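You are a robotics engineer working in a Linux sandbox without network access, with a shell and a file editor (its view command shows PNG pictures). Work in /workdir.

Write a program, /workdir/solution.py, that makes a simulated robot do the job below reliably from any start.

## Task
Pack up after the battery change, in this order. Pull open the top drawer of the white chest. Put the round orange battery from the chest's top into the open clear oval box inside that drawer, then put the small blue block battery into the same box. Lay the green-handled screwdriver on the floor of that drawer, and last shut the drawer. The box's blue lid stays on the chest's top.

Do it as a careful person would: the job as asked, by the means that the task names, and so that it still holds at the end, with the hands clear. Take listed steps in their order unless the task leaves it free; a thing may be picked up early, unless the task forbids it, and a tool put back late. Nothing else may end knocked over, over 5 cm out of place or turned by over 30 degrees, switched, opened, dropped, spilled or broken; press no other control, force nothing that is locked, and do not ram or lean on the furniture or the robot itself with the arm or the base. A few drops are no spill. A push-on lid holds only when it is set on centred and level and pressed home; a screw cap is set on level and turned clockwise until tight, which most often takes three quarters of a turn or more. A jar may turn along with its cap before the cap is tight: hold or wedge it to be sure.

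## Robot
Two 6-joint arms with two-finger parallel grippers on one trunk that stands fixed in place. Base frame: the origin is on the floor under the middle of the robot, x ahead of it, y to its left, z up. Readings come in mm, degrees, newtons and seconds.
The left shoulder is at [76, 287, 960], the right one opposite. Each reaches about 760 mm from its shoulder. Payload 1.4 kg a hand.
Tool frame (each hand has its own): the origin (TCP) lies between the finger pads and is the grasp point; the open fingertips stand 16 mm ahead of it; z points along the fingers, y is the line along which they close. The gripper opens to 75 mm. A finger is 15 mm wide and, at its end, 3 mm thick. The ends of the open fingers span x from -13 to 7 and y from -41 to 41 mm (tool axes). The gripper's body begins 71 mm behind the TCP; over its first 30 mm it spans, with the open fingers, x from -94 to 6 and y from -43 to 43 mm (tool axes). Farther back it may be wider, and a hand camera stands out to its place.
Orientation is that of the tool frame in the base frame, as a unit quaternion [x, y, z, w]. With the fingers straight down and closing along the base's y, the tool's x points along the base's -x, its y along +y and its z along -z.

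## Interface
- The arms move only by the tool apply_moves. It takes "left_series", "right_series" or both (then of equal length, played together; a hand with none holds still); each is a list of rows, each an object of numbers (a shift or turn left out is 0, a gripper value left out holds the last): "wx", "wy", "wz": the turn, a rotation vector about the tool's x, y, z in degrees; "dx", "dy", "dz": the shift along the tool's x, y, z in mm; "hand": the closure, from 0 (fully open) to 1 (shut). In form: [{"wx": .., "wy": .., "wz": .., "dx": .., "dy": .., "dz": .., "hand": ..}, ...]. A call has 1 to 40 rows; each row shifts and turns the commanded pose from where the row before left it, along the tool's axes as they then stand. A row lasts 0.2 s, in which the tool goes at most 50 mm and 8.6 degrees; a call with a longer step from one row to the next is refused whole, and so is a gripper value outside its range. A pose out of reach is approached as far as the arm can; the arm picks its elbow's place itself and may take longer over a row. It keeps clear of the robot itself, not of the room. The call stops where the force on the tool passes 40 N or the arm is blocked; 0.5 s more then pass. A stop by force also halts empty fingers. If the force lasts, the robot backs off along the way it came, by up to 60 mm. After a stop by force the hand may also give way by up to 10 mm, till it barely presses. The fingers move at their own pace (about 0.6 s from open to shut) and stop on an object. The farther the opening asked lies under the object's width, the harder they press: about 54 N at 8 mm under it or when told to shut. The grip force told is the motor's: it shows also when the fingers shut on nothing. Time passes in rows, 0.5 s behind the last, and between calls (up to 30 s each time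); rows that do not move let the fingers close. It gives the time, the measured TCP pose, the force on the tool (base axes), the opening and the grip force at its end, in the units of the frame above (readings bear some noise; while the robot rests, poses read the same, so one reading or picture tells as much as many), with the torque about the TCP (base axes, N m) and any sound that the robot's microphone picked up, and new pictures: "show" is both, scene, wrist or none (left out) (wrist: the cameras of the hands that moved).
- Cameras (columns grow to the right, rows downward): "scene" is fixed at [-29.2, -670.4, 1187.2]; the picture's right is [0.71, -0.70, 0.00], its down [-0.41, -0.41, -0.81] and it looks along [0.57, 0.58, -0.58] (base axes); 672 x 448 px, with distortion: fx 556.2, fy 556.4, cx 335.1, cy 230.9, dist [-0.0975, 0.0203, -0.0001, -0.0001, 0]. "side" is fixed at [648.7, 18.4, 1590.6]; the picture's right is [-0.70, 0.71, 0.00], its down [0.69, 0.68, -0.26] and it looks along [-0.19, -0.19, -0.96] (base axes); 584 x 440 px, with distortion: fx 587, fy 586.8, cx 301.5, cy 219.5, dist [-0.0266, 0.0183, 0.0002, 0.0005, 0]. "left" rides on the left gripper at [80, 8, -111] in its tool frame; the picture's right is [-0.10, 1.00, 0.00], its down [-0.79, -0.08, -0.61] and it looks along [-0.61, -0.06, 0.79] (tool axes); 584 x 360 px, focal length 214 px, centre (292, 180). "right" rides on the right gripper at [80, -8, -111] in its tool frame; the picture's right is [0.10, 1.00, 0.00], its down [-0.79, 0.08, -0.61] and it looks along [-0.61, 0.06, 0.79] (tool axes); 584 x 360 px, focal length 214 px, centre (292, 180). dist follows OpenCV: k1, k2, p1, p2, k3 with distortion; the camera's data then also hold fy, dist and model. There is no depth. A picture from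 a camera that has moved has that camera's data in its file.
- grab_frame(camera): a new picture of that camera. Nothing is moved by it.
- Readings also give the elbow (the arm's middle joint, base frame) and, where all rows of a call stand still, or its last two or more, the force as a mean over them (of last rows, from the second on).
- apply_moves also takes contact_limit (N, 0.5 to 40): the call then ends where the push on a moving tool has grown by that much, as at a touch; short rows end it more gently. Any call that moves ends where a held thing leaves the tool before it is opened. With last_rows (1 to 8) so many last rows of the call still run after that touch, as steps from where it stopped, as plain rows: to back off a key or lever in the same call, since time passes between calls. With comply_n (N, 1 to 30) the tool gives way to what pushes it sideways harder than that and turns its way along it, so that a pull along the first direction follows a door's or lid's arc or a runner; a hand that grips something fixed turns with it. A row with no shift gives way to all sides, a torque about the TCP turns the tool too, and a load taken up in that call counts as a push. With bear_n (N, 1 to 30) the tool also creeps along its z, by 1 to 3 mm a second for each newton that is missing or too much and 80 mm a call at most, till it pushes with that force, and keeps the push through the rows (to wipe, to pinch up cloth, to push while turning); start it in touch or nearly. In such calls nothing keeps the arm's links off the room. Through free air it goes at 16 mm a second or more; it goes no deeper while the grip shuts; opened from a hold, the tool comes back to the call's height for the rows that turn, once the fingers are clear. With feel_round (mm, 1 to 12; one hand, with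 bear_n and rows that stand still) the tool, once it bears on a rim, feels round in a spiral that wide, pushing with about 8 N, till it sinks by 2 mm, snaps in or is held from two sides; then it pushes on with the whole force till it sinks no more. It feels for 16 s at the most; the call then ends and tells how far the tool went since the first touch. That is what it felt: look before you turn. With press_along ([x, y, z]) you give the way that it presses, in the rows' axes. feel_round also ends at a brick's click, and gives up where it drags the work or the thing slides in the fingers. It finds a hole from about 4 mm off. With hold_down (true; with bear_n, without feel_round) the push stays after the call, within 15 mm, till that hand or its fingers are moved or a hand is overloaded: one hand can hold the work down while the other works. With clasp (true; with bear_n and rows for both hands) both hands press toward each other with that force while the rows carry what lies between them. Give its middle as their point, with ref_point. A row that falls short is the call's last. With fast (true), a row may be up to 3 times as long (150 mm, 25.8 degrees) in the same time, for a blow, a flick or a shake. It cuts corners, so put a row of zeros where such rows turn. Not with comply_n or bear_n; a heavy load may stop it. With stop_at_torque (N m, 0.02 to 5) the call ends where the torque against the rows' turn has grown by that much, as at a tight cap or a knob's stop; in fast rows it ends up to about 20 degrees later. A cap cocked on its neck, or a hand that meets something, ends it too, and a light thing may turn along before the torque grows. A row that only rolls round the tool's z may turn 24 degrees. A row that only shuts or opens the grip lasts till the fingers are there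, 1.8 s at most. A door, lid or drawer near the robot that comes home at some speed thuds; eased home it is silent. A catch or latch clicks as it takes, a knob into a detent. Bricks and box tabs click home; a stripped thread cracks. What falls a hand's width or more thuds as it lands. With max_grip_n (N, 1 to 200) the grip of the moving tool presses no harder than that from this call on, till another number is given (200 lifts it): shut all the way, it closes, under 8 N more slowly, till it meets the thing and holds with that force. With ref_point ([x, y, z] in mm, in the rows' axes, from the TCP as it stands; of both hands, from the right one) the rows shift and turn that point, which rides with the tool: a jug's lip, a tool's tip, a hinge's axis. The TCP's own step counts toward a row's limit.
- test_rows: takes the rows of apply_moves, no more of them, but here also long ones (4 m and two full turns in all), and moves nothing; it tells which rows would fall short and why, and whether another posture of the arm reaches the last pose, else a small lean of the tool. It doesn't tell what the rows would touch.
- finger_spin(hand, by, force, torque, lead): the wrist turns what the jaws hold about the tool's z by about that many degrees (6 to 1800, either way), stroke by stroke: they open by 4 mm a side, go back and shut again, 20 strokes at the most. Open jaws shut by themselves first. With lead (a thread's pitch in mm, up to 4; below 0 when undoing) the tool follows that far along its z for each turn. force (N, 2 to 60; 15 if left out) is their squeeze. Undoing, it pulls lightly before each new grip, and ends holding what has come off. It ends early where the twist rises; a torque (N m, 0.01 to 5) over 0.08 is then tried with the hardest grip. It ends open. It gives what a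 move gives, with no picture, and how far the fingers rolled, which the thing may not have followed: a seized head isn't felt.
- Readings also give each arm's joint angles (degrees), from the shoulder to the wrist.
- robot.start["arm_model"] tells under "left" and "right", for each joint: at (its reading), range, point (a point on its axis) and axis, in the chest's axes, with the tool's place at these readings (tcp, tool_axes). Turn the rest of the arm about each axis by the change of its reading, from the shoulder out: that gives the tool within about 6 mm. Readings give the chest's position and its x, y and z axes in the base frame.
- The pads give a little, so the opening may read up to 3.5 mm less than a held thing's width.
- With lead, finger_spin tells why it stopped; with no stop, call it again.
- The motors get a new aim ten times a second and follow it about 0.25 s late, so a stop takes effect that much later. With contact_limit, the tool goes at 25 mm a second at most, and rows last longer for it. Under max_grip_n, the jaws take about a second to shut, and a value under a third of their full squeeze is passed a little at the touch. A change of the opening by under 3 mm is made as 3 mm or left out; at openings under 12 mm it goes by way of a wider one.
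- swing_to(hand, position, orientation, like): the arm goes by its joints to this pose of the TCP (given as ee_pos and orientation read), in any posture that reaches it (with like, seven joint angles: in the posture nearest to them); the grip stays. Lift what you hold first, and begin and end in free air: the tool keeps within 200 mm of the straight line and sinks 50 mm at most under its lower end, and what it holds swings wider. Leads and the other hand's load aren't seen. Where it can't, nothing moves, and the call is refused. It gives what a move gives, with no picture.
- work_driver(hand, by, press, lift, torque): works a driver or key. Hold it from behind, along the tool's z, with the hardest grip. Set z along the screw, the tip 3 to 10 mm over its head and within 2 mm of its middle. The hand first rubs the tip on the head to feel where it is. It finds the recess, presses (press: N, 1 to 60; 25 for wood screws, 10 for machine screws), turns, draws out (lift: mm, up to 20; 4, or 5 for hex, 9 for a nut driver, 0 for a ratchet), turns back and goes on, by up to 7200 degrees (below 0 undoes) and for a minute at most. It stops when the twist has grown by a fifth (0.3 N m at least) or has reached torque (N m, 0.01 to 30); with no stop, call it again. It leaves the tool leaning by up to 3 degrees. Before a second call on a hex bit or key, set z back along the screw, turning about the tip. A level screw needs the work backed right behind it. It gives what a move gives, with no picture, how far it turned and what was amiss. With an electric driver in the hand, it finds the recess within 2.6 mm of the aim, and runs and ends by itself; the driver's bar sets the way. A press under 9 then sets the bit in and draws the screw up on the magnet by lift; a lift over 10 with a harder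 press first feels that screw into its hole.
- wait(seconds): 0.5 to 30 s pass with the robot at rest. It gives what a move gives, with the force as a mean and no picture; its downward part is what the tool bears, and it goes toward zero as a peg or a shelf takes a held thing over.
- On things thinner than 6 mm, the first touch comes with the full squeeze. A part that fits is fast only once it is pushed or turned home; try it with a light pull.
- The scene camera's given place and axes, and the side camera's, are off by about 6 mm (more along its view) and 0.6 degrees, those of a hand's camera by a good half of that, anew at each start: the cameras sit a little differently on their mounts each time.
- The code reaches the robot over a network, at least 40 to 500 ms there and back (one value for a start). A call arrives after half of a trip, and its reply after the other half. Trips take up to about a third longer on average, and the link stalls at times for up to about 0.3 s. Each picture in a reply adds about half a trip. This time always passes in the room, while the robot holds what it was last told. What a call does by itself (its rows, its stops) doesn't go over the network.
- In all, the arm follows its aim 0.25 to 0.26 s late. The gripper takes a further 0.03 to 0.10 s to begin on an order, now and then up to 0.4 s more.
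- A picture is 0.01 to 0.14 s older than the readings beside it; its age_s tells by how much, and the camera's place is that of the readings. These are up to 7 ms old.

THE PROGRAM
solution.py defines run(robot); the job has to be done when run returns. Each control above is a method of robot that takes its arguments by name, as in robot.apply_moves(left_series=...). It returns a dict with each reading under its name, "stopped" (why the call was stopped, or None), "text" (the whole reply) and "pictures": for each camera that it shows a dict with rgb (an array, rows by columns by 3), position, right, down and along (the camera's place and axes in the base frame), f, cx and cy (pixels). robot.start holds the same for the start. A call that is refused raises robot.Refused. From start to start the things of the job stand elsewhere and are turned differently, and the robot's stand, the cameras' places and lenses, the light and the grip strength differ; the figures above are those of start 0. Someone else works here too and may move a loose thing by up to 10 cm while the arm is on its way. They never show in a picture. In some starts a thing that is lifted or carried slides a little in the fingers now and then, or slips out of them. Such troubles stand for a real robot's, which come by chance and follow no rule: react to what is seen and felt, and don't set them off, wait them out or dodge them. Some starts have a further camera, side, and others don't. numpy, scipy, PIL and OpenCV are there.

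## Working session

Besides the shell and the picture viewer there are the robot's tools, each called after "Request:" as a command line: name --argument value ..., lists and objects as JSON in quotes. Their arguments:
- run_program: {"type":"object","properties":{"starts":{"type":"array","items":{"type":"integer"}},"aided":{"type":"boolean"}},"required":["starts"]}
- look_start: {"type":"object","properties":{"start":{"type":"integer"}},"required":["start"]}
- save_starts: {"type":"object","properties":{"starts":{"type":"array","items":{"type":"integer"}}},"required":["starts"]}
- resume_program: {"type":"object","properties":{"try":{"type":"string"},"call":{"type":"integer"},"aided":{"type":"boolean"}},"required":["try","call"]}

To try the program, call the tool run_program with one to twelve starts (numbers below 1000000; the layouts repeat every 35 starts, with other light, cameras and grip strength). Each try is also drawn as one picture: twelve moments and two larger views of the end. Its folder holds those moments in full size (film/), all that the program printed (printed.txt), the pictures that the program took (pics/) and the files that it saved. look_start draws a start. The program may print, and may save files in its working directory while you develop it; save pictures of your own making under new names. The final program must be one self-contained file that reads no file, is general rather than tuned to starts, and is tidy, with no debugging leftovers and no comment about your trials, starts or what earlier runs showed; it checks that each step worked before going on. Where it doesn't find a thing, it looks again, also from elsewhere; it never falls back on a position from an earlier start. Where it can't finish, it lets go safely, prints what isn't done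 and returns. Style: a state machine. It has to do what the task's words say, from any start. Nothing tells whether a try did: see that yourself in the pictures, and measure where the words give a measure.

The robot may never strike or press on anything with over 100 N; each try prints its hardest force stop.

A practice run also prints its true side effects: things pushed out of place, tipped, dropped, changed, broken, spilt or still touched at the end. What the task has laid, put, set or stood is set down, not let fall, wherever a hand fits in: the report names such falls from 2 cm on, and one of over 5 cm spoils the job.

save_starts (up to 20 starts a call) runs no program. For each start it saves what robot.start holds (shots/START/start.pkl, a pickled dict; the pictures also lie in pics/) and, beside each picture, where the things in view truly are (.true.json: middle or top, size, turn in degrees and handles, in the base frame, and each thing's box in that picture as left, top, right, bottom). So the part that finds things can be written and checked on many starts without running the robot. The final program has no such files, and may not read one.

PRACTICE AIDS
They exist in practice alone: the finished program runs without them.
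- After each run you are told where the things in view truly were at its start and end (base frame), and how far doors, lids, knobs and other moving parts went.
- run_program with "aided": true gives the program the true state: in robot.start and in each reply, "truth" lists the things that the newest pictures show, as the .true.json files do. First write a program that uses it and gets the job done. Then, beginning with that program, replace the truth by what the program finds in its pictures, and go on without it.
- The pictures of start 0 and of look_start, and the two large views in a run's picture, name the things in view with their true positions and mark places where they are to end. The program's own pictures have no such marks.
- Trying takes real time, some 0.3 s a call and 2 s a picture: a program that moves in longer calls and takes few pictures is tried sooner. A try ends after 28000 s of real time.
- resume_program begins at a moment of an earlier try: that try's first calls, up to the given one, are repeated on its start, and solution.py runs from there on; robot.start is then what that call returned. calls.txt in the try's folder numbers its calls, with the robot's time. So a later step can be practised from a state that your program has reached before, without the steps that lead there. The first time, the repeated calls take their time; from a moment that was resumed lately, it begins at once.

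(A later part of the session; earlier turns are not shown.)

```bash
cd /workdir && cat src/g_plan.py
```

```text
# ---------------------------------------------------------------- choosing poses

HANDLE_JAWS = 30.0
HOVER = 50.0
UNFIT = 300.0                                    # plans that cost this much can't be carried out
DOWN = turn(1, 180)


def search(arm, propose, ranges, width, load=None, least=4.0, plenty=12.0, near=None, **context):
    """The cheapest of the proposed tool poses that the arm can take and leave again, or None.

    propose turns rows of values into arrays, among them cost, p, R and the way out. With near, an earlier
    plan, only poses close to that one are tried.
    """
    def strain(room, needed, enough):
        return 2 * np.maximum(enough - room, 0) + (room < needed) * (UNFIT + 3 * (needed - room))

    low, high = np.array(ranges, float).T
    if near is None:
        values = arm.rng.uniform(low, high, (5000, len(low)))
    else:
        values = np.clip(near.values + arm.rng.normal(size=(300, len(low))) * (high - low) * np.linspace(0, 0.03, 300)[:, None], low, high)
    for spread in (0.08, 0.04, 0.015, 0) if near is None else (0.01, 0):
        options = propose(values)
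        stops = options["p"][:, None] + np.linspace(0, 1, 5)[:, None] * options["way"][:, None]
        q, reserve = arm.solve(stops, options["R"][:, None])
        bound = options["cost"] + strain(reserve.min(1), 1.5, 12)
        if near is not None:
            bound += np.linalg.norm(spin_of(near.R.T @ options["R"]), axis=1)
        if bound.min() > UNFIT + 120:
            return None
        total = np.full(len(bound), np.inf)
        for chunk in np.array_split(np.argsort(bound)[:1200], 8):
            room, own = np.full((2, len(chunk)), 1e3)
            for k in (0, 4, 2, 1, 3) if options["way"].any() else (0,):
                keep = bound[chunk] + np.maximum(strain(room, least, plenty), strain(own, 6, 16)) < total.min() + 15
                chunk, room, own = chunk[keep], room[keep], own[keep]
                if len(chunk):
                    room, own = np.minimum((room, own), arm.clearance(q[chunk, k], width, load, arm.other.rest, **context))
            total[chunk] = bound[chunk] + np.maximum(strain(room, least, plenty), strain(own, 6, 16))
        order = np.argsort(total)[:min(20, np.isfinite(total).sum())]
        if not len(order):
            return None
        parents = np.tile(values[order], (400 // len(order), 1))
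        noise = arm.rng.normal(size=parents.shape) * (high - low) * spread * arm.rng.random((len(parents), 1))
        plan = SimpleNamespace(**{key: rows[order[0]] for key, rows in options.items()})
        plan.arm, plan.cost, plan.values, plan.width = arm, total[order[0]], values[order[0]], width
        if plan.cost > UNFIT + 2000 * spread:
            break
        values = np.vstack([values[order], np.clip(parents + noise, low, high)])
    return plan if plan.cost < UNFIT else None


def cheapest(plans):
    return min((plan for plan in plans if plan is not None), key=lambda plan: plan.cost, default=None)


def lacking(value, needed):
    """The cost of a value that falls short of what is needed."""
    return (value < needed) * (UNFIT + 3 * (needed - value))


def tipped(toward, tilt, yaw):
    """A tool that points down, turned by yaw and then tilted toward a heading."""
    return turn(2, toward) @ turn(1, -tilt) @ turn(2, yaw - toward) @ DOWN


def plan_view(arm, targets, distance, earlier=(), least=28.0):
    """A pose from which the hand's camera sees these points, from elsewhere than the earlier eyes."""
    middle = targets.mean(0)

    def propose(values):
        toward, tilt, yaw, ahead, aside, away = values.T
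        R = tipped(toward, tilt, yaw)
        sight = (R @ unit(np.stack([ahead, aside, np.ones_like(aside)], -1))[..., None])[..., 0]
        eye = middle - away[:, None] * sight
        local = (targets - eye[:, None]) @ (R @ arm.mount.R)
        u, v = np.abs(local[..., 0]) / np.maximum(local[..., 2], 1), local[..., 1] / np.maximum(local[..., 2], 1)
        seen = (u < 1.15) & (np.abs(v) < 0.72) & ((v < -0.16) | (u > v + 0.5)) & in_sight(eye[:, None], targets, arm.world)
        p = eye - R @ arm.mount.origin
        cost = 120 * (1 - seen.mean(1)) + 40 * np.abs(np.log(away / distance)) + 70 * (1 + sight[:, 2])
        cost += 0.08 * np.abs((arm.solve(p, R)[0] - arm.q) * JOINT_COST).max(1) + lacking(100 * seen.mean(1), 20)
        if arm.held:
            cost += 80 * ~arm.world.caught(p) + np.maximum(p[:, 2] - TOP - 90, 0)
        for old in earlier:
            cost += 0.4 * np.maximum(130 - np.linalg.norm(eye - old, axis=1), 0)
        return dict(cost=cost, p=p, R=R, way=0 * p)

    ranges = (-180, 180), (0, 75), (-180, 180), (-0.6, -0.15), (-0.6, 0.6), (0.7 * distance, 2.4 * distance)
    return search(arm, propose, ranges, arm.width, arm.load, least, least + 12)


def widest_opening(world):
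    """How far the drawer may come out before it nears its stop or the robot's column."""
    outline = np.vstack([line([-HALF_WIDTH, 0, 500], [HALF_WIDTH, 0, 500], 8), line([-68, -39, 492], [68, -39, 492], 8)])
    openings = np.arange(0, TRAVEL - 2, 2.0)
    room = body_distance(world.robot.inward(outline - openings[:, None, None] * [0, 1, 0])).min(1)
    return float(openings[np.minimum.accumulate(room) >= 16].max(initial=0))


def plan_stroke(arm, goal):
    """The hold on the handle that takes the drawer best toward the goal, or None."""
    world = arm.world
    tilt, lean, flip, twist, offset = combos(range(15, 71, 5), range(-60, 61, 10), (0, 180), (-12, 0, 12), (-25, 0, 25))
    R = turn(0, 180 + tilt) @ turn(1, lean) @ turn(2, flip + twist)
    comfort = np.abs(tilt - 40) + 0.4 * np.abs(lean) + 1.2 * np.abs(twist) + 0.5 * np.abs(offset)
    least = np.full(len(R), 20.0)

    def fits(keep, d, back):
        q, reserve = arm.solve(handle_point(offset[keep], d) - back * R[keep, :, 2], R[keep])
        keep, q, reserve = keep[reserve > 3], q[reserve > 3], reserve[reserve > 3]
        if not len(keep):
            return keep
        room, own = arm.clearance(q, HANDLE_JAWS, None, arm.other.rest, skip=[world.box], opening=d, handle=False)
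        least[keep] = np.minimum.reduce([least[keep], reserve, own, room + 6])
        return keep[(room > 6) & (own > 6)]

    keep = fits(fits(np.arange(len(R)), world.opening, 0), world.opening, 40)
    keep = keep[np.argsort(comfort[keep])[::max(1, len(keep) // 500)]]
    plans = []
    for d in line([world.opening], [goal], 20)[1:, 0]:
        keep = fits(keep, d, 0)
        ends = fits(keep, d, 32)
        if len(ends):
            cost = comfort[ends] + 3 * (20 - least[ends]) + (60 + abs(goal - d) if abs(goal - d) > 1 else 0)
            k = ends[np.argmin(cost)]
            plans.append(SimpleNamespace(arm=arm, cost=cost.min(), offset=offset[k], R=R[k], end=d))
    return cheapest(plans)


def plan_grasp(arm, thing, style, near=None):
    """A grasp that closes along one of the thing's axes, or None. Shutting askew, the fingers turn the thing."""
    axis, flip, tilts, askew = style
    place = thing.place
    closing = unit(place.R[:, axis] * [1, 1, 0]) * flip
    frame = np.column_stack([np.cross(closing, -UP), closing, -UP])
    extent = np.ptp(thing.points @ place.R.T @ frame, axis=0)
    width = float(min(thing.spans[axis] + (56 if askew else 24), FULL_OPEN))
    ground = place.origin[2] - extent[2] / 2
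    fingers = hand_spheres(width)
    fingers = fingers[fingers[:, 3] < 2, :3]
    tip, steps = np.array([0, 0, TIP]), np.arange(-40, 41, 1.0)
    play = min(extent[0] / 2 + 4, 25) if extent[0] > 20 else 3

    def propose(values):
        tilt, lean, twist, along, sideways = values.T
        aligned, own = frame @ turn(2, twist) @ turn(0, lean), turn(1, tilt)
        R = aligned @ own
        depth = (extent[2] / 2 - 1 + ((fingers - tip) @ R[:, 2, :, None])[..., 0].min(1)) / -aligned[:, 2, 2]
        x, _, z = np.moveaxis(tip + np.stack(np.broadcast_arrays(steps, 0, -depth[:, None]), -1) @ own, -1, 0)
        on_pad = (x < 5) & (z < TIP) & (z > -4) & (x > -7 - 0.85 * (TIP - z))
        middle = (on_pad * steps).sum(1) / np.maximum(on_pad.sum(1), 1)
        bite = depth + np.maximum(-5 * own[:, 0, 2], 7 * own[:, 0, 2])
        offset = np.stack([-middle, 0 * depth, depth], -1)
        p = place.origin + along[:, None] * frame[:, 0] + (aligned @ offset[..., None])[..., 0] - R @ tip
        centre = tip - ((offset + along[:, None] * [1, 0, 0])[:, None] @ own)[:, 0]
        cost = 0.15 * np.abs(tilt) + 0.6 * np.abs(lean) + 0.02 * twist ** 2 + 0.4 * np.abs(along - thing.balance * frame[:, 0] @ place.R[:, 0])
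        overlap = np.minimum(extent[0] / 2 - np.abs(along) + on_pad.sum(1) / 2, on_pad.sum(1))
        cost += 5 * np.maximum(5 - bite, 0) + lacking(bite, 2.5) + 3 * np.maximum(14 - overlap, 0) + lacking(overlap, 6)
        return dict(cost=cost, p=p, R=R, way=HOVER * unit(UP - sideways[:, None] * R[:, :, 2]), centre=centre,
                    turned=np.swapaxes(own, 1, 2) @ frame.T @ place.R)

    twist = 58 if askew else 30 if extent[0] > 20 else 18
    plan = search(arm, propose, (tilts, (-16, 16), (-twist, twist), (-play, play), (0, 2)), width, near=near, ground=ground, skip=[thing])
    if plan is not None:
        plan.hold, plan.axis, plan.style = Frame(plan.centre, plan.turned), axis, style
    return plan


def release_width(thing, hold):
    return float(thing.spans[np.argmax(np.abs(hold.R[1]))] + 6)


def plan_into_box(arm, thing, hold, near=None):
    """A pose that holds the thing as low in the box as the hand can go, or None."""
    world, box, width = arm.world, arm.world.box, release_width(thing, hold)
    load = thing.spheres_at(hold)
    spheres = np.vstack([hand_spheres(width), load])
    margin = np.r_[np.full(len(spheres) - len(load), 5.0), np.full(len(load), 8.0)] + spheres[:, 3]
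    inside = [other for other in world.things.values() if other is not thing and other.place is not None and world.in_box(other)]
    beneath = np.vstack([np.zeros((0, 4))] + [other.spheres_at(other.place) for other in inside])

    def propose(values):
        toward, tilt, yaw, along, across, slant, rise = values.T
        R = tipped(toward, tilt, yaw)
        p = box.outward(np.stack([along, across, 0 * along], -1)) * [1, 1, 0] - R @ hold.origin
        points = (p[:, None] + spheres[:, :3] @ np.swapaxes(R, 1, 2)).astype(np.float32)
        wall = oval_distance(box.inward(points), BOX_LENGTH, BOX_WIDTH)
        depth = (BOX_TOP - BOX_FLOOR) * np.clip((-wall - 2 - margin) / 3, 0, 1)
        lowest = np.where(wall > margin + 6, FLOOR + margin, BOX_TOP + margin - depth * 2)
        lowest = np.maximum(lowest, BOX_FLOOR + 1 + spheres[:, 3])
        for *spot, radius in beneath:
            over = np.hypot(points[..., 0] - spot[0], points[..., 1] - spot[1]) < spheres[:, 3] + radius
            lowest = np.where(over, np.maximum(lowest, spot[2] + radius + 2 + spheres[:, 3]), lowest)
        height = (lowest - points[..., 2]).max(1) + rise
        fall = height - BOX_FLOOR - thing.size.min() / 2
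        out = unit(UP - slant[:, None] * R[:, :, 2])
        way = out * (np.maximum(BOX_TOP + 18 - height - (points[..., 2] - spheres[:, 3]).min(1), 15) / out[:, 2])[:, None]
        cost = 0.5 * fall + 0.1 * tilt + 2 * slant + lacking(BOX_TOP + 8 - height, 0)
        cost += lacking(-(wall + margin)[:, -len(load):].max(1), 0)
        return dict(cost=cost, p=p + height[:, None] * UP, R=R, way=way, fall=fall)

    ranges = (-180, 180), (0, 70), (-180, 180), (-78, 78), (-32, 32), (0, 3), (0, 60)
    return search(arm, propose, ranges, width, load, 4.0, 9.0, near, skip=[thing, *inside])


def plan_lay(arm, thing, hold, ground, rate, near=None):
    """A pose that lays the thing on the chest's top or the drawer's floor where rate(places, axes) is low, or None."""
    world, width = arm.world, release_width(thing, hold) + 6
    load = thing.spheres_at(hold)
    fingers = hand_spheres(width)
    fingers = fingers[fingers[:, 3] < 2, :3]
    closing = np.array([0, 1.0, 0])
    lying = thing.lying_in(hold)
    tilted = np.array([np.cross(closing, -lying), closing, -lying])
    if ground == TOP:
        area = (-HALF_WIDTH + 40, HALF_WIDTH - 40), (25, DEPTH / 2)
    else:
        area = (-INNER_HALF, INNER_HALF), (INNER_FRONT - world.opening, 20)

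    def propose(values):
        x, y, yaw, lean, slant = values.T
        R = turn(2, yaw) @ DOWN @ turn(0, lean) @ tilted
        heights = np.hstack([R[:, 2] @ fingers.T - 0.5, R[:, 2] @ load[:, :3].T - load[:, 3]])
        p = np.stack([x, y, 0 * x], -1) - R @ hold.origin
        p[:, 2] = ground - heights.min(1)
        fall = heights[:, len(fingers):].min(1) - heights.min(1)
        points = p[:, None] + load[:, :3] @ np.swapaxes(R, 1, 2)
        raised = points + (ground + 40 - points[..., 2:]) * UP
        room = (np.minimum(world.fixed_distance(raised), world.loose_distance(points, [thing])) - load[:, 3]).min(1)
        if len(world.clutter) and ground != TOP:
            room = np.minimum(room, cdist(points[:, ::2].reshape(-1, 3), world.clutter).min(1).reshape(len(p), -1).min(1) - 10)
        out = unit(UP - slant[:, None] * R[:, :, 2])
        cost = rate(p + R @ hold.origin, R @ hold.R) + 0.3 * np.abs(lean) + 1.5 * fall + 2 * slant + lacking(-fall, -14)
        cost += 1.5 * np.maximum(22 - room, 0) + lacking(room, 7) + UNFIT * ~world.caught(points * [1, ground == TOP, 1] - (ground != TOP) * np.array([0, 1, 0])).all(1)
        return dict(cost=cost, p=p, R=R, way=out * ((45 if ground == TOP else BOX_TOP + 25 - FLOOR) / out[:, 2:]), fall=fall)

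    return search(arm, propose, (*area, (-180, 180), (-50, 50), (0, 2)), width, load, 5.0, 14.0, near, ground=ground, skip=[thing])
```

```bash
cd /workdir && cat src/h_job.py src/x_dev.py
```

```text
# ---------------------------------------------------------------- the job

TOUCH = 25.0                                     # newtons at which a careful approach ends
RELAY = 55.0                                     # the cost of setting a thing down and taking it again
TOP_SPOTS = np.stack(combos((-HALF_WIDTH, 0, HALF_WIDTH), (0, DEPTH / 2, DEPTH), [TOP]), -1)


def around(point):
    return point + 30 * heading([0, 90, 180, 270])


class Job:
    """The state machine. Each state does one step, checks it, and gives the next state."""

    def __init__(self, robot):
        self.robot, self.world = robot, World()
        self.world.things = known_things()
        self.arms = {side: Arm(robot, side, self.world) for side in SIDES}
        self.arms["left"].other, self.arms["right"].other = self.arms["right"], self.arms["left"]
        self.eyes = Eyes(robot, self.world, self.arms)
        self.todo = [self.world.things[key] for key in ("cell", "block", "driver")]
        self.visits = Counter()
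        self.surveyed = self.opened = self.shut = False
        self.plan = None
        self.laid = None                         # the thing that was last let go at the place where it belongs
        self.way_out = None                      # the arm and the pose that takes it back into free air

    def work(self):
        state = self.decide
        while state is not None:
            self.visits[state.__name__, len(self.todo)] += 1
            if self.visits[state.__name__, len(self.todo)] > (40 if state == self.decide else 9):
                state = self.give_up
            try:
                state = state()
            except (Trouble, self.robot.Refused) as trouble:
                print(f"{state.__name__}: {trouble}")
                state = None if state == self.give_up else self.recover
        for what in self.undone():
            print("Not done:", what)

    def undone(self):
        steps = ["the drawer is not opened"] * (not self.opened)
        return steps + [f"the {thing.name} is not put away" for thing in self.todo] + ["the drawer is not shut"] * (not self.shut)

    # ---- looking

    def look(self, name):
        """Takes a picture and what it shows of the loose things."""
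        view = self.eyes.look(name)
        held = [arm.held for arm in self.arms.values()]
        view.things = [thing for thing in self.world.things.values() if thing not in held and thing.update(view, self.world)]
        return view

    def tour(self, arm, targets, distance, count, least=28.0):
        """Views of these points from the arm's camera, each from another place."""
        eyes = []
        for _ in range(0 if arm.other.held else count):
            plan = plan_view(arm, targets, distance, eyes, least)
            if plan is None:
                return
            arm.other.park()
            eyes.append(plan.p + plan.R @ arm.mount.origin)
            try:
                arm.travel(arm.solve(plan.p, plan.R)[0], margin=least - 3)
            except NoWay:
                continue
            yield self.look(arm.side)

    def by_nearness(self, point):
        return sorted(self.arms.values(), key=lambda arm: np.linalg.norm(arm.base.outward(arm_base(arm.side)) - point))

    def drawer_spots(self, z):
        return np.stack(combos((-130, 0, 130), np.linspace(INNER_FRONT + 50 - self.world.opening, 0, 3), [z]), -1)

    def spot(self, thing, targets, distance):
        """Whether a hand's camera finds the thing among these points."""
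        tours = (self.tour(arm, targets, distance, 2) for arm in self.by_nearness(targets.mean(0)))
        return any(thing in view.things for tour in tours for view in tour)

    def locate(self, thing):
        """Looks for a thing where it was last seen, then all over the top and the drawer. True if it is found."""
        if any(thing in self.look(name).things and thing.doubt < 5 for name in self.eyes.fixed):
            return True
        regions = [(TOP_SPOTS * [0.8, 0.7, 1], 330), (self.drawer_spots(FLOOR + 20), 330)]
        if thing.place is not None:
            regions.insert(0, (around(thing.place.origin), 230))
        return any(self.spot(thing, *region) for region in regions)

    # ---- states

    def decide(self):
        if self.world.robot is None:
            return self.find_chest
        if not self.surveyed:
            return self.survey
        if not self.todo:
            return self.finish if self.shut else self.shut_drawer
        if not self.opened:
            return self.open_drawer
        if self.world.box is None:
            return self.find_the_box
        if any(arm.held for arm in self.arms.values()):
            return self.deliver
        return self.confirm if self.laid else self.choose_grasp

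    def find_chest(self):
        attempt = self.visits["find_chest", len(self.todo)]
        views = {name: self.eyes.view(name, self.robot.start["pictures"][name] if attempt == 1 else None) for name in self.eyes.fixed}
        if attempt > 2:
            arm, toward = self.arms[SIDES[attempt % 2]], 35 * (attempt // 2 - 2.5)
            arm.other.park()
            arm.travel(np.array([toward, 10, 95, 30, 90, 0]))
            views[arm.side] = self.eyes.view(arm.side)
        found = self.eyes.find_chest(views)
        for arm in self.arms.values():
            arm.park()
        if not found:
            raise Trouble("the chest is not in view")
        return self.decide

    def survey(self):
        """Shows each hand's camera the whole top, which tells how its arm truly stands."""
        for name in self.eyes.fixed:
            self.look(name)
        for arm in self.by_nearness(handle_point(0))[::-1]:
            sure = 0
            for view in self.tour(arm, TOP_SPOTS, 420, 4, 50):
                sure += view.sure
                if sure == 2:
                    break
        if min(arm.doubt() for arm in self.arms.values()) > 8:
            raise Trouble("the hands' cameras don't show the chest")
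        self.surveyed = True
        return self.decide

    def open_drawer(self):
        goal = widest_opening(self.world)
        self.stroke(goal)
        self.opened = self.world.opening > goal - 8 * self.visits["open_drawer", len(self.todo)]
        return self.decide

    def find_the_box(self):
        world = self.world
        views = [self.look(name) for name in self.eyes.fixed]
        for arm in self.by_nearness(self.drawer_spots(BOX_TOP).mean(0)):
            views += self.tour(arm, self.drawer_spots(BOX_TOP - 30), 260, 3, 45)
            views = [view for view in views if view.sure]
            place, score, rival = find_box(views, world)
            if score > 25 and score > 1.35 * rival:
                world.box, world.clutter = place, find_clutter(views, world)
                return self.decide
        raise Trouble("the clear box doesn't show in the drawer")

    def choose_grasp(self):
        thing = self.todo[0]
        if not self.locate(thing):
            thing.place = None
            raise Trouble(f"the {thing.name} is nowhere to be seen")
        away = self.is_away(thing)
        self.plan = None if away and self.world.in_box(thing) else self.best_grasp(thing)
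        if self.plan is not None:
            return self.pick
        if not away:
            raise Trouble(f"no hand can take the {thing.name} where it lies")
        self.todo.pop(0)
        return self.decide

    def pick(self):
        plan, thing = self.plan, self.todo[0]
        arm, expected = plan.arm, thing.place
        eye = plan.p + plan.way + plan.R @ arm.mount.origin
        in_view = unit(eye - expected.origin)[2] > 0.5 and self.visits["pick", len(self.todo)] < 4
        thing.doubt = max(thing.doubt, 4)
        if not in_view and not any(thing in view.things for view in self.tour(arm, around(expected.origin), 170, 3)):
            raise Trouble(f"the {thing.name} is not where it was")
        arm.other.park()
        arm.grip(plan.width)
        arm.travel(arm.solve(plan.p + plan.way, plan.R)[0])
        for share in (1.0, 0.35):
            self.way_out = arm, plan.p + plan.way, plan.R
            arm.slide(plan.p + share * plan.way, plan.R, contact_limit=TOUCH)
            if in_view:
                thing.doubt = max(thing.doubt, 3)
            if thing not in self.look(arm.side).things and in_view and share == 1:
                raise Trouble(f"the {thing.name} is not where it was")
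            if np.linalg.norm(thing.place.origin - expected.origin) > 18 or np.linalg.norm(spin_of(thing.place.R.T @ expected.R)) > 20:
                raise Trouble(f"the {thing.name} lies differently now")
            plan = plan_grasp(arm, thing, plan.style, near=plan)
            if plan is None:
                raise Trouble(f"the hand doesn't fit around the {thing.name}")
        arm.slide(plan.p + 0.2 * plan.way, plan.R, contact_limit=TOUCH)
        arm.trim(plan.p + 0.2 * plan.way, plan.R)
        arm.slide(plan.p, plan.R, 6, contact_limit=TOUCH)
        if arm.trim(plan.p, plan.R) > 7:
            raise Trouble(f"the hand doesn't get down to the {thing.name}")
        arm.grip(0)
        if not -5.5 < arm.width - thing.spans[plan.axis] < 6:
            arm.grip(plan.width)
            raise Trouble(f"the fingers missed the {thing.name}")
        arm.held, arm.hold, thing.place = thing, plan.hold, None
        self.leave()
        return self.deliver

    def deliver(self):
        arm = next(arm for arm in self.arms.values() if arm.held)
        thing = arm.held
        if not self.plan.relay and self.put(arm, self.planner(thing)):
            self.laid = thing
        elif not self.put(arm, self.plan.relay or self.relay_to(arm)):
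            raise Trouble(f"there is no place for the {thing.name}")
        return self.decide

    def confirm(self):
        """Sees whether the thing that was let go lies where it belongs."""
        thing, self.laid = self.laid, None
        boxed, expected = self.planner(thing) is plan_into_box, thing.place

        def views():
            yield from map(self.look, [self.plan.arm.side, *self.eyes.fixed])
            yield from self.tour(self.plan.arm, around(expected.origin), 230, 3)

        for view in views():
            spot = thing.glimpse(view, self.world) if boxed and thing not in view.things else None
            if spot is not None:
                thing.place = Frame(spot, expected.R)
            if spot is not None or thing in view.things:
                break
        else:
            self.locate(thing)
        if self.is_away(thing):
            self.todo.pop(0)
        return self.decide

    def shut_drawer(self):
        self.stroke(0.0)
        self.shut = self.world.opening < 3
        return self.decide

    def finish(self):
        for arm in self.arms.values():
            arm.park()
        print("Both batteries are in the box, the screwdriver is in the drawer, and the drawer is shut.")

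    def recover(self):
        self.leave()
        return self.decide

    def give_up(self):
        self.leave()
        for arm in self.arms.values():
            if arm.held:
                self.put(arm, self.relay_to(arm))
        for arm in self.arms.values():
            arm.park()

    # ---- parts of steps

    def leave(self):
        """Takes the hand back into free air the way it came."""
        if self.way_out is not None:
            (arm, p, R), self.way_out = self.way_out, None
            arm.slide(p, R)

    def check_hold(self, arm):
        """Makes sure that the thing is still in the hand, and sees how it sits there."""
        view = self.look(arm.side)
        arm.read(self.robot.wait(seconds=0.5))
        arm.check_load()
        view.frame, placed = arm.mount, view.frame
        hold, agreement = arm.held.fit_hold(view, arm.hold)
        view.frame = placed
        if agreement > 0.7:
            arm.hold = hold
        return view

    def check_box(self, view):
        """Makes sure that the box still stands where it was found."""
        world = self.world
        place, score, rival = find_box([view], world)
        if np.linalg.norm(place.origin - world.box.origin) > 10 or abs(wrap(place.yaw - world.box.yaw, 180)) > 10:
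            if view.sure and score > 15 and score > 1.3 * rival:
                world.box = None
                raise Trouble("the clear box has been moved")

    def put(self, arm, planner):
        """Sets the held thing down where the planner says. False if that finds no place for it."""
        thing = arm.held
        self.check_hold(arm)
        plan = planner(arm, thing, arm.hold)
        if plan is None:
            return False
        arm.travel(arm.solve(plan.p + plan.way, plan.R)[0], 28)
        view = self.check_hold(arm)
        if planner is plan_into_box:
            self.check_box(view)
        plan = planner(arm, thing, arm.hold, near=plan)
        if plan is None:
            raise Trouble(f"the {thing.name} doesn't fit in this way")
        self.way_out = arm, plan.p + plan.way, plan.R
        for share in (1.0, 0.4):
            arm.slide(plan.p + share * plan.way, plan.R, contact_limit=TOUCH)
            arm.trim(plan.p + share * plan.way, plan.R)
        arm.slide(plan.p, plan.R, 8, contact_limit=TOUCH)
        if arm.trim(plan.p, plan.R) > 15:
            raise Trouble(f"the hand is held up with the {thing.name}")
        arm.check_load()
        place = arm.tool().carrying(arm.hold)
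        arm.held, thing.place, thing.doubt = None, Frame(place.origin - plan.fall * UP, place.R), np.inf
        arm.grip(plan.width)
        self.leave()
        return True

    def is_away(self, thing):
        world = self.world
        if thing is world.things["driver"]:
            return thing.place.origin[2] < FLOOR + 20 and not world.in_box(thing)
        return world.in_box(thing)

    def planner(self, thing):
        if thing is not self.world.things["driver"]:
            return plan_into_box
        return lambda arm, thing, hold, near=None: plan_lay(arm, thing, hold, FLOOR, lambda places, axes: 0.05 * np.maximum(places[:, 1] + 80, 0), near)

    def relay_to(self, taker):
        def rate(places, axes):
            cost = np.full(len(places), UNFIT)
            for flip in (1, -1):
                closing = flip * unit(np.cross(UP, axes[..., 0]) + 1e-6)
                frame = np.stack([np.cross(closing, -UP), closing, -UP + 0 * closing], -1)
                for tilt in (-48, -40, -30, -15, 0):
                    reserve = taker.solve(places + 5 * UP, frame @ turn(1, tilt))[1]
                    cost = np.minimum(cost, 0.15 * abs(tilt) + np.maximum(20 - reserve, 0))
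            return cost + 0.5 * np.maximum(50 - places[:, 1], 0)

        return lambda arm, thing, hold, near=None: plan_lay(arm, thing, hold, TOP, rate, near)

    def best_grasp(self, thing):
        """The grasp that brings the thing to its place best, straight away or by way of the chest's top."""
        planner = self.planner(thing)
        arms = [arm for arm in self.arms.values() if arm.doubt() < 10]
        axes = sorted((k for k in range(3) if abs(thing.place.R[2, k]) < 0.5 and thing.spans[k] < 56), key=lambda k: thing.spans[k])
        bins = ((-76, -22), (-22, 45)) if planner is plan_into_box else ((-76, -38), (-38, -22), (-22, -8), (-8, 45))
        grasps = []
        for axis, askew in [(axis, False) for axis in axes] + [(axes[0], True)]:
            if not any(grasp.cost < 25 for grasp in grasps):
                styles = [(axis, flip, tilts, askew) for flip in (1, -1) for tilts in bins]
                grasps += filter(None, [plan_grasp(arm, thing, style) for arm in arms for style in styles])
        grasps.sort(key=lambda grasp: grasp.cost)
        holds = [Frame((0, 0, 10), turn(1, 35) @ DOWN @ turn(2, yaw)) for yaw in (0, 180)]
        ideal = cheapest(planner(arm, thing, hold) for arm in arms for hold in holds)
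        best = None
        for grasp in grasps:
            if best is not None and grasp.cost + (ideal.cost - 5 if ideal else 0) > best.total:
                break
            put = planner(grasp.arm, thing, grasp.hold)
            grasp.relay, grasp.total = None, grasp.cost + put.cost if put else np.inf
            if ideal is not None and grasp.total > grasp.cost + ideal.cost + RELAY:
                put = self.relay_to(ideal.arm)(grasp.arm, thing, grasp.hold)
                if put is not None and grasp.total > grasp.cost + ideal.cost + put.cost + RELAY:
                    grasp.relay, grasp.total = self.relay_to(ideal.arm), grasp.cost + ideal.cost + put.cost + RELAY
            if grasp.total < (best.total if best else np.inf):
                best = grasp
        return best

    def stroke(self, goal):
        """Takes the handle, moves the drawer as far toward the goal as one hold allows, and lets go."""
        world = self.world
        plan = cheapest(plan_stroke(arm, goal) for arm in self.arms.values() if arm.doubt() < 10)
        if plan is None:
            raise Trouble("no hand can reach the drawer's handle")
        arm, R = plan.arm, plan.R

        def short_of_handle(back):
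            return handle_point(plan.offset, world.opening) - back * R[:, 2]

        arm.other.park()
        arm.grip(HANDLE_JAWS)
        arm.travel(arm.solve(short_of_handle(40), R)[0])
        self.look(arm.side)
        self.way_out = arm, short_of_handle(36), R
        arm.slide(short_of_handle(28), R, contact_limit=TOUCH)
        arm.trim(short_of_handle(28), R)
        self.look(arm.side)
        arm.slide(short_of_handle(0), R, 8, contact_limit=TOUCH)
        if arm.trim(short_of_handle(0), R, 2) > 8:
            raise Trouble("the hand doesn't get to the handle")
        arm.grip(0)
        try:
            if not 6 < arm.width < 15:
                raise Trouble("the fingers missed the handle")
            start, first = arm.tool(), world.opening
            moving = arm.slide(start.origin + [0, first - plan.end, 0], start.R, 14)
            for _ in range(6):
                world.move_drawer(max(first + start.origin[1] - arm.tool().origin[1], 0))
                left = world.opening - plan.end + (6 if plan.end == 0 else 0)
                if not moving or abs(left) < 3 or (plan.end == 0 and world.opening < 1):
                    break
                moving = arm.urge([0, np.clip(left, -15, 15), 0])
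            if arm.width < 5:
                world.doubt = 30.0
        finally:
            arm.relax()
            arm.grip(HANDLE_JAWS)
            self.way_out = arm, arm.tool().origin - 32 * R[:, 2], R
        self.leave()
        self.look(arm.side)
        for name in self.eyes.fixed:
            self.look(name)


def run(robot):
    Job(robot).work()


# ================================================================ development only
import pickle, time, traceback
np.set_printoptions(precision=1, suppress=True, linewidth=200)
LOG = []; SNAPS = []
import builtins, io, types
TRACE = open('trace.txt', 'w')
def print(*a, **k):
    k.pop('file', None); builtins.print(*a, file=TRACE, **k); TRACE.flush()
    if not str(a[0]).startswith((' ', '[', 'lag', 'Both')): builtins.print(str(ncall()), *a)
class Snap(pickle.Pickler):
    def persistent_id(s, o):
        if isinstance(o, type) and globals().get(o.__name__) is o and o.__name__ in ('Job', 'Arm', 'World', 'Eyes', 'Thing', 'Screwdriver', 'Frame', 'View'): return o.__name__
        if isinstance(o, Recorder) or isinstance(o, View) or (isinstance(o, (types.FunctionType, types.MethodType)) and (getattr(o, '__module__', '') == __name__ or '<' in o.__qualname__)): return 'none'
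def snap(job, tag):
    b = io.BytesIO(); replies = {a: a.reply for a in job.arms.values()}
    for a in replies: a.reply = {'stopped': None}
    try: Snap(b).dump(job)
    except Exception as e: print('  snap failed', e)
    for a, r in replies.items(): a.reply = r
    SNAPS.append((ncall(), tag, b.getvalue()))
class Recorder:
    def __init__(s, robot):
        s.robot, s.start, s.Refused, s.calls, s.truth = robot, robot.start, robot.Refused, [], {}
        s.keep('start', {}, robot.start)
    def keep(s, name, kw, r):
        for t in r.get('truth', []): s.truth[t['name']] = t
        r = dict(r); r['pictures'] = {k: dict(p, rgb=cv2.imencode('.png', p['rgb'])[1]) for k, p in (r.get('pictures') or {}).items()}
        s.calls.append((name, kw, r))
    def __getattr__(s, name):
        def call(**kw):
            r = getattr(s.robot, name)(**kw); s.keep(name, kw, r)
            if r.get('stopped') or 'out of reach' in r.get('text', ''): print('   !!', len(s.calls) - 1, name, r.get('stopped'), r['text'][:260].replace('\n', ' '))
            return r
        return call
def traced(cls, name, after=None, before=None):
    f = getattr(cls, name) if isinstance(cls, type) else cls[name]
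    def g(*a, **k):
        if before: before(*a, **k)
        r = f(*a, **k)
        if after: after(r, *a, **k)
        return r
    g.__name__ = name
    if isinstance(cls, type): setattr(cls, name, g)
    else: cls[name] = g
def pl(p): return p and f"{p.arm.side} cost {p.cost:.0f} {getattr(p,'values','')} p {getattr(p,'p','')} fall {getattr(p,'fall',0):.0f}"
REC = None; T0 = time.time()
def ncall(): return len(REC.calls) - 1
for n in ('find_chest', 'survey', 'open_drawer', 'find_the_box', 'choose_grasp', 'pick', 'deliver', 'confirm', 'shut_drawer', 'finish', 'recover', 'give_up'):
    traced(Job, n, before=lambda j, n=n: snap(j, n) or print(f'[{ncall()}] {n} {j.todo[0].name if j.todo else ""} cpu {time.process_time():.0f}'))
def after_look(v, j, name):
    a = j.arms.get(name); W = j.world
    print(f'   look {ncall()} {name} {"sure" if v.sure else "UNSURE"} {getattr(v,"support",0):.2f} open {W.opening:.1f}', f'doubt {a.doubt():.1f}' if a else '', *[f'{t.name[:6]} {t.place.origin} {t.place.yaw:.0f} ±{t.doubt:.1f};' for t in v.things if t.name != 'blue lid'])
    LOG.append(dict(call=ncall(), cam=name, frame=(v.frame.origin, v.frame.R), hidden=np.packbits(v.hidden), white=j.eyes.white[name], opening=W.opening, sure=v.sure,
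        robot=(W.robot.origin, W.robot.R), box=W.box and (W.box.origin, W.box.R), things={k: (t.place.origin, t.place.R) for k, t in W.things.items() if t.place is not None},
        truth=dict(REC.truth), held=a and a.held and (a.held.name, a.hold.origin, a.hold.R), mount=a and (a.mount.origin, a.mount.R), width=a and a.width))
traced(Job, 'look', after_look)
traced(Job, 'best_grasp', lambda p, j, t: print('   grasp', pl(p), p and ('axis', p.axis, 'total', round(p.total), 'relay' if p.relay else '')))
traced(Arm, 'trim', lambda r, a, p, R, *x, **k: print(f'   trim {ncall()} {a.tool().origin - p} at {p}'))
traced(Arm, 'grip', lambda r, a, w: print(f'   grip {ncall()} {w:.0f} -> {a.width:.1f} tool {a.tool().origin}'))
traced(Arm, 'urge', lambda r, a, *x: print(f'   urge {ncall()} {x[0]} {r} tool {a.tool().origin} F {np.array(a.reply[a.side + "_wrist_force"])}'))
traced(Thing, 'fit_hold', lambda r, t, v, h: print(f'   hold {h.origin} -> {r[0].origin} turn {spin_of(r[0].R @ h.R.T)[1]:.1f} agree {r[1]:.2f}'))
traced(globals(), 'find_box', lambda r, *a, **k: print(f'   box {r[0].origin} {r[0].yaw:.1f} score {r[1]:.0f} rival {r[2]:.0f}'))
traced(globals(), 'plan_stroke', lambda r, a, g: print('   stroke', a.side, r and (round(r.cost), r.offset, r.R[:, 2].round(2).tolist(), r.end)))
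for n in ('plan_into_box', 'plan_lay', 'plan_grasp'):
    traced(globals(), n, lambda r, *a, n=n, **k: (k.get('near') or (n == 'plan_lay' and a[-1] is not None and len(a) > 5)) and print('   ', n, pl(r)))
traced(Arm, 'route', lambda r, a, goal, *x: setattr(a, 'last_goal', goal) or (r is None and print('   no route', a.side, a.q, goal, x)))
def run(robot):
    global REC
    REC = Recorder(robot); job = None
    try:
        job = Job(REC); job.work()
    except Exception:
        print('CRASH', traceback.format_exc())
    finally:
        if job: print('lag', *[np.round(a.lag, 2).tolist() for a in job.arms.values()], 'cpu', time.process_time())
        pickle.dump(dict(calls=REC.calls, log=LOG, snaps=SNAPS), open('rec.pkl', 'wb'))
```

```bash
cd /workdir && cat mkd.py fitm.py rv.py audit.py t27.py ed.py build.sh
```

```text
# dataset of polished camera poses with their information -> data.pkl
from tr import *
out=pickle.load(open('data.pkl','rb')) if os.path.exists('data.pkl') else {}
for a in sys.argv[1:]:
  for run in sorted(glob.glob(f'runs/{a}*')):
    D=pickle.load(open(run+'/rec.pkl','rb')); F=chest_of(D,None if D['calls'][0][2].get('truth') else D['log'][-1]); F=F.carrying(Frame((-1,2,0)))
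    S=Unsnap(io.BytesIO([x for x in D['snaps'] if x[1]=='find_chest'][0][2])).load()
    for side in SIDES:
        rows=[]
        for e in D['log']:
            if e['cam']!=side or not e['sure']: continue
            rs=[c for c in D['calls'][:e['call']+1] if side+'_ee_pos' in c[2]]; arm=S.arms[side]; arm.read(rs[-1][2]); v,W,_=view_of(D,e)
            if run.endswith('015_start12') and e['call'] in (162,178): v.frame=Frame(v.frame.origin-[17,0,0],v.frame.R)
            piv=v.frame.carrying(arm.mount.inverse()).origin
            c,I,s=register(v,W,piv,np.diag(np.r_[[3]*3,[.5]*3,.5]**2)); v.frame=v.frame.nudged(c,piv); I=I+np.diag([0]*6+[1.0]); I=I[:6,:6]-np.outer(I[:6,6],I[6,:6])/I[6,6]
            K=np.kron(np.eye(2),F.R); tool=F.carrying(v.frame).carrying(arm.mount.inverse())
            prev=[np.array(c[2][side+'_joint angles'])[JOINTS] for c in rs[-12:]]
            rows.append(dict(call=e['call'],m=arm.motors.copy(),p=tool.origin,R=tool.R,I=K@I@K.T,sup=s.mean(),n=len(s),held=e['held'] and e['held'][0],mount=arm.mount.origin,prev=prev))
        out[run[5:],side]=rows
pickle.dump(out,open('data.pkl','wb'))
from dl import *
np.set_printoptions(precision=1,suppress=True,linewidth=220,formatter={'float':lambda x:f'{x:5.1f}'})
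DATA=pickle.load(open('data.pkl','rb'))
def feats(side,r,q):
    (sh,el,pi,ya,tcp),(up,fo,wr,to)=chain(side,q); J=joint_motions(side,q); Z=np.zeros((3,3)); I=np.eye(3)
    rot=lambda c,A: np.vstack([np.radians(np.cross(A.T,tcp-c)).T,A])
    tr=lambda A: np.vstack([A,0*A])
    sl=np.sin(np.radians(np.cumsum(q[1:4])-[0,14,0]))
    com=tcp+to@[-30,0,-110]; g=lambda c,ax: np.cross(com-c,[0,0,-1.])@ax
    tq=np.array([g(pi,up[:,1]),g(ya,J[3:,4]),g(ya,J[3:,5])])
    return dict(j0=J[:,:1],j1=J[:,1:2],j2=J[:,2:3],jw=J[:,3:],bt=tr(I),br=rot(arm_base(side),I),ct=tr(to),cr=rot(tcp+to@r['mount'],to),
        link=tr(np.column_stack([up[:,2],fo[:,2],fo[:,0],wr[:,2],up[:,1]])),sag=J[:,1:4]*sl,axes=np.hstack([rot(sh,up[:,[0,2]]),rot(el,fo[:,[0,2]]),rot(pi,wr[:,[2]])]),
        back=J[:,3:]*np.tanh(tq/8),tq=J[:,3:]*tq/100,gain=J*(q-np.array([30,70,70,20,90,0]))/57,back1=J[:,1:3]*np.sign([sl[0]*1.5+sl[1],sl[1]+.3*sl[2]]))
BASE=dict(j0=.2,j1=.2,j2=.25,jw=2.4,bt=12,br=.7,ct=1.0,cr=.3)
def prep(side,rows):
    off=np.zeros(6)
    for it in range(2):
        o=[]
        for r in rows:
            q=r['m']+sag(r['m'])+off; p,R=forward(side,q); o.append(np.linalg.solve(joint_motions(side,q)[3:,3:],spin_of(r['R']@R.T)))
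        off[3:]+=np.median(o,0)
    out=[]
    for r in rows:
        q=r['m']+sag(r['m'])+off; p,R=forward(side,q); f=feats(side,r,q); y=np.r_[r['p']-p,spin_of(r['R']@R.T)]+f['jw']@off[3:]
        out.append((f,y,np.linalg.inv(r['I']/2+np.diag(np.r_[[1/900]*3,[1/16]*3])),r))
    return out
PRE={k:prep(k[1],v) for k,v in DATA.items() if len(v)>5}
def fit(pri,noise=(.9,.1),detail=False):
    ll=0; loo=[]; P={}
    for key,rows in PRE.items():
        H=np.vstack([np.hstack([f[k]*s for k,s in pri.items()]) for f,_,_,_ in rows]); y=np.concatenate([r[1] for r in rows]); C=H@H.T
        for i,r in enumerate(rows): C[6*i:6*i+6,6*i:6*i+6]+=r[2]+np.diag(np.repeat(noise,3)**2)
        Ci=np.linalg.inv(C); a=Ci@y; ll+=-.5*y@a-.5*np.linalg.slogdet(C)[1]; P[key]=(H.T@a)*np.concatenate([[s]*rows[0][0][k].shape[1] for k,s in pri.items()])
        if detail:
            for i,r in enumerate(rows):
                if i>=2:
                    n=6*i; mu=C[n:n+6,:n]@np.linalg.solve(C[:n,:n],y[:n]); S=C[n:n+6,n:n+6]-C[n:n+6,:n]@np.linalg.solve(C[:n,:n],C[:n,n:n+6]); e=y[n:n+6]-mu
                    loo.append((key,r[3]['call'],e,e@np.linalg.solve(S,e),np.sqrt(np.trace(r[2][:3,:3])),np.sqrt(np.trace(S[:3,:3]))))
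    return (ll,loo,P) if detail else ll
if __name__=='__main__':
    l0=fit(BASE); print(len(PRE),sum(map(len,PRE.values())),l0)
    for k,ss in dict(j0=(.5,),j1=(.5,1),j2=(.5,1),ct=(2,4),cr=(.15,.6),br=(.4,1.2),link=(1,3),sag=(.3,1),axes=(.2,.6),back=(.1,.4),tq=(.2,.6),gain=(.15,.5),back1=(.1,.3)).items():
        print(k,[(s,round(fit({**BASE,k:s})-l0)) for s in ss])
    for n in ((.4,.1),(.9,.05),(1.5,.1),(.4,.05)): print(n,round(fit(BASE,n)-l0))
    _,loo,P=fit(BASE,detail=True)
    for k,p in P.items(): print(k,p)
    for x in sorted(loo,key=lambda x:-x[3])[:25]: print(*x[:3],'chi %.0f view sd %.1f pred sd %.1f'%x[3:])
from dl import *
def rec(run):
    run=glob.glob(f'runs/{run}*')[0]; return pickle.load(open(run+'/rec.pkl','rb'))
def view_of(D,e):
    pic=dict(D['calls'][e['call']][2]['pictures'][e['cam']]); pic['rgb']=cv2.imdecode(pic['rgb'],1)
    v=View(pic,Frame(*e['frame']),e['white']); v.hidden=np.unpackbits(e['hidden'])[:v.hidden.size].reshape(v.hidden.shape); v.sure=e['sure']
    W=World(); W.opening=e['opening']; W.robot=Frame(*e['robot']); W.box=e['box'] and Frame(*e['box']); W.things=known_things()
    for k,f in e['things'].items(): W.things[k].place=Frame(*f)
    return v,W,pic
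def draw(D,e,marks=True):
    v,W,pic=view_of(D,e); im=gain(pic['rgb'][:,:,::-1]).copy()
    if marks:
        P=chest_outline(W,v)[0]
        if len(P): dots(im,v.project(P),(0,255,0),5)
        if W.box is not None:
            for z,l,w,_ in BOX_RINGS: dots(im,v.project(W.box.outward(oval_points(l,w,(z-FLOOR,),10))),(0,200,255),6)
        for t in W.things.values():
            if t.place is not None and t.name!='blue lid' and v.depth(t.place.origin)>20: dots(im,v.project(t.place.outward(t.points[::2])),(255,0,255),4)
        if e['held']:
            t=[t for t in W.things.values() if t.name==e['held'][0]][0]; f=v.frame.carrying(Frame(*e['mount']).inverse()).carrying(Frame(*e['held'][1:]))
            dots(im,v.project(f.outward(np.vstack([t.points[::2],t.spheres[-1:,:3]]))),(0,0,255),5)
    cv2.putText(im,f"{e['call']} {e['cam']}",(4,16),0,0.5,(0,255,255),1); return im
if __name__=='__main__':
    ims=[]
    for a in sys.argv[2:]:
        run,cs=a.split(':'); D=rec(run)
        for c in cs.split(','):
            ims+=[draw(D,e,not c.endswith('r')) for e in D['log'] if e['call']==int(c.rstrip('r'))]
    sheet(ims,int(sys.argv[1]))
import io
class Unsnap(pickle.Unpickler):
    def persistent_load(s,n): return None if n=='none' else globals()[n]
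def snap(run,tag,n=0,call=None):
    S=[x for x in rec(run)['snaps'] if x[1]==tag and (call is None or x[0]==call)]; return Unsnap(io.BytesIO(S[n][2])).load()
# python audit.py 016   -> one block per run
from tr import *
import re
def audit(run):
    D=pickle.load(open(run+'/rec.pkl','rb')); F=chest_of(D,D['log'][-1]); T=open(run+'/trace.txt').read()
    first={};last={};op=0;out=[]
    for k,c in enumerate(D['calls']):
        tr={t['name']:t for t in c[2].get('truth',[])}
        if 'top drawer' in tr: op=31-F.inward(np.array(tr['top drawer']['handles'][0],float))[1]-62
        for n,t in tr.items():
            if 'centre' in t and n!='top drawer':
                x=np.r_[F.inward(np.array(t['centre'],float)),wrap(t.get('yaw',0)-F.yaw)]
                if x[2]<560:
                    if 'top drawer' not in tr: continue
                    x[1]+=op
                first.setdefault(n,x); last[n]=x
    for n in last:
        if 'oval' in n or 'lid' in n or 'stub' in n or 'flat' in n:
            d=np.linalg.norm((last[n]-first[n])[:3]); a=wrap(last[n][3]-first[n][3])
            if 'oval' in n: out.append(f'box{first[n][[0,1,3]].round().astype(int).tolist()}')
            if d>3 or abs(a)>2: out.append(f'{n[:8]} moved {d:.0f}/{a:.0f}')
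    if 'oval box' in last:
        B=level(*last['oval box'])
        for n in ('zinc-carbon battery','block battery','cross-head screwdriver'):
            x=last.get(n); out.append(n[:5]+(' ?' if x is None else f' z{x[2]:.0f} '+('in' if oval_distance(B.inward(x[:3]),179,96)<0 else 'out')))
    falls=re.findall(r'plan_(?:into_box|lay) (\w)\w+ cost.* fall (\d+)',T); out.append('falls '+','.join(a+b for a,b in falls))
    tr=[np.linalg.norm(np.array(m.split(),float)) for m in re.findall(r'trim \d+ \[(.*?)\]',T)]; out.append(f'trim max {max(tr):.1f} n>3 {sum(t>3 for t in tr)}')
    out.append(f"unsure {T.count('UNSURE')} noroute {T.count('no route')} stops {T.count('!!')} relay {T.count(chr(39)+'relay')} cpu {re.findall(r'cpu ([0-9]+)',T)[-1]}")
    print(run[5:],'DONE' if 'Both batt' in T else 'FAIL','; '.join(out))
    for l in T.split('\n'):
        if '!!' in l: print('     ',l.strip()[:150].split(' t: ')[0])
for a in sys.argv[1:]:
    for run in sorted(glob.glob(f'runs/{a}*')): audit(run)
# error of believed places (held or sighted by a hand camera) against truth
from tr import *
import re
NM={'orange battery':('zinc-carbon battery','cell',-4.5,0),'blue battery':('block battery','block',1.9,90),'screwdriver':('cross-head screwdriver','driver',-45.5,0)}
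def errs(run):
    D=pickle.load(open(run+'/rec.pkl','rb')); F=chest_of(D,D['log'][-1]); out=[]; prev={}
    for e in D['log']:
        tr={t['name']:t for t in D['calls'][e['call']][2].get('truth',[])}
        for n,(tn,key,off,dy) in NM.items():
            if tn not in tr: continue
            t=tr[tn]; y=t['yaw']-F.yaw+dy; c=F.inward(np.array(t['centre'],float))+heading(y)*off
            if e['held'] and e['held'][0]==n:
                f=Frame(*e['frame']).carrying(Frame(*e['mount']).inverse()).carrying(Frame(*e['held'][1:])); out.append((e['call'],key+'*',f.origin-c))
            elif key in e['things'] and e['cam'] in SIDES and not np.allclose(prev.get(key,0),e['things'][key][0]) and c[2]>600: out.append((e['call'],key,e['things'][key][0]-c))
        prev={k:v[0] for k,v in e['things'].items()}
    return out
for a in sys.argv[1:]:
    for run in sorted(glob.glob(f'runs/{a}*')):
        print(run[5:],' '.join(f'{k}{n[0]}{"*"*("*" in n)}({d[0]:.0f},{d[1]:.0f},{d[2]:.0f})' for k,n,d in errs(run) if np.linalg.norm(d)>3.5))
def sub(path, a, b):
    path='/workdir/src/'+path; s=open(path).read(); assert s.count(a)==1, (path,a,s.count(a)); open(path,'w').write(s.replace(a,b))
def between(path, a, b, new):
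    path='/workdir/src/'+path; s=open(path).read(); assert s.count(a)==1,(path,a,s.count(a)); i=s.index(a); j=s.index(b,i+1) if b else len(s); open(path,'w').write(s[:i]+new+s[j:])
#!/bin/bash
cd /workdir; if [ "$1" = final ]; then cat src/[a-w]_*.py > solution.py; else cat src/[a-x]_*.py $2 > solution.py; fi; python -m py_compile solution.py && wc -l solution.py
```

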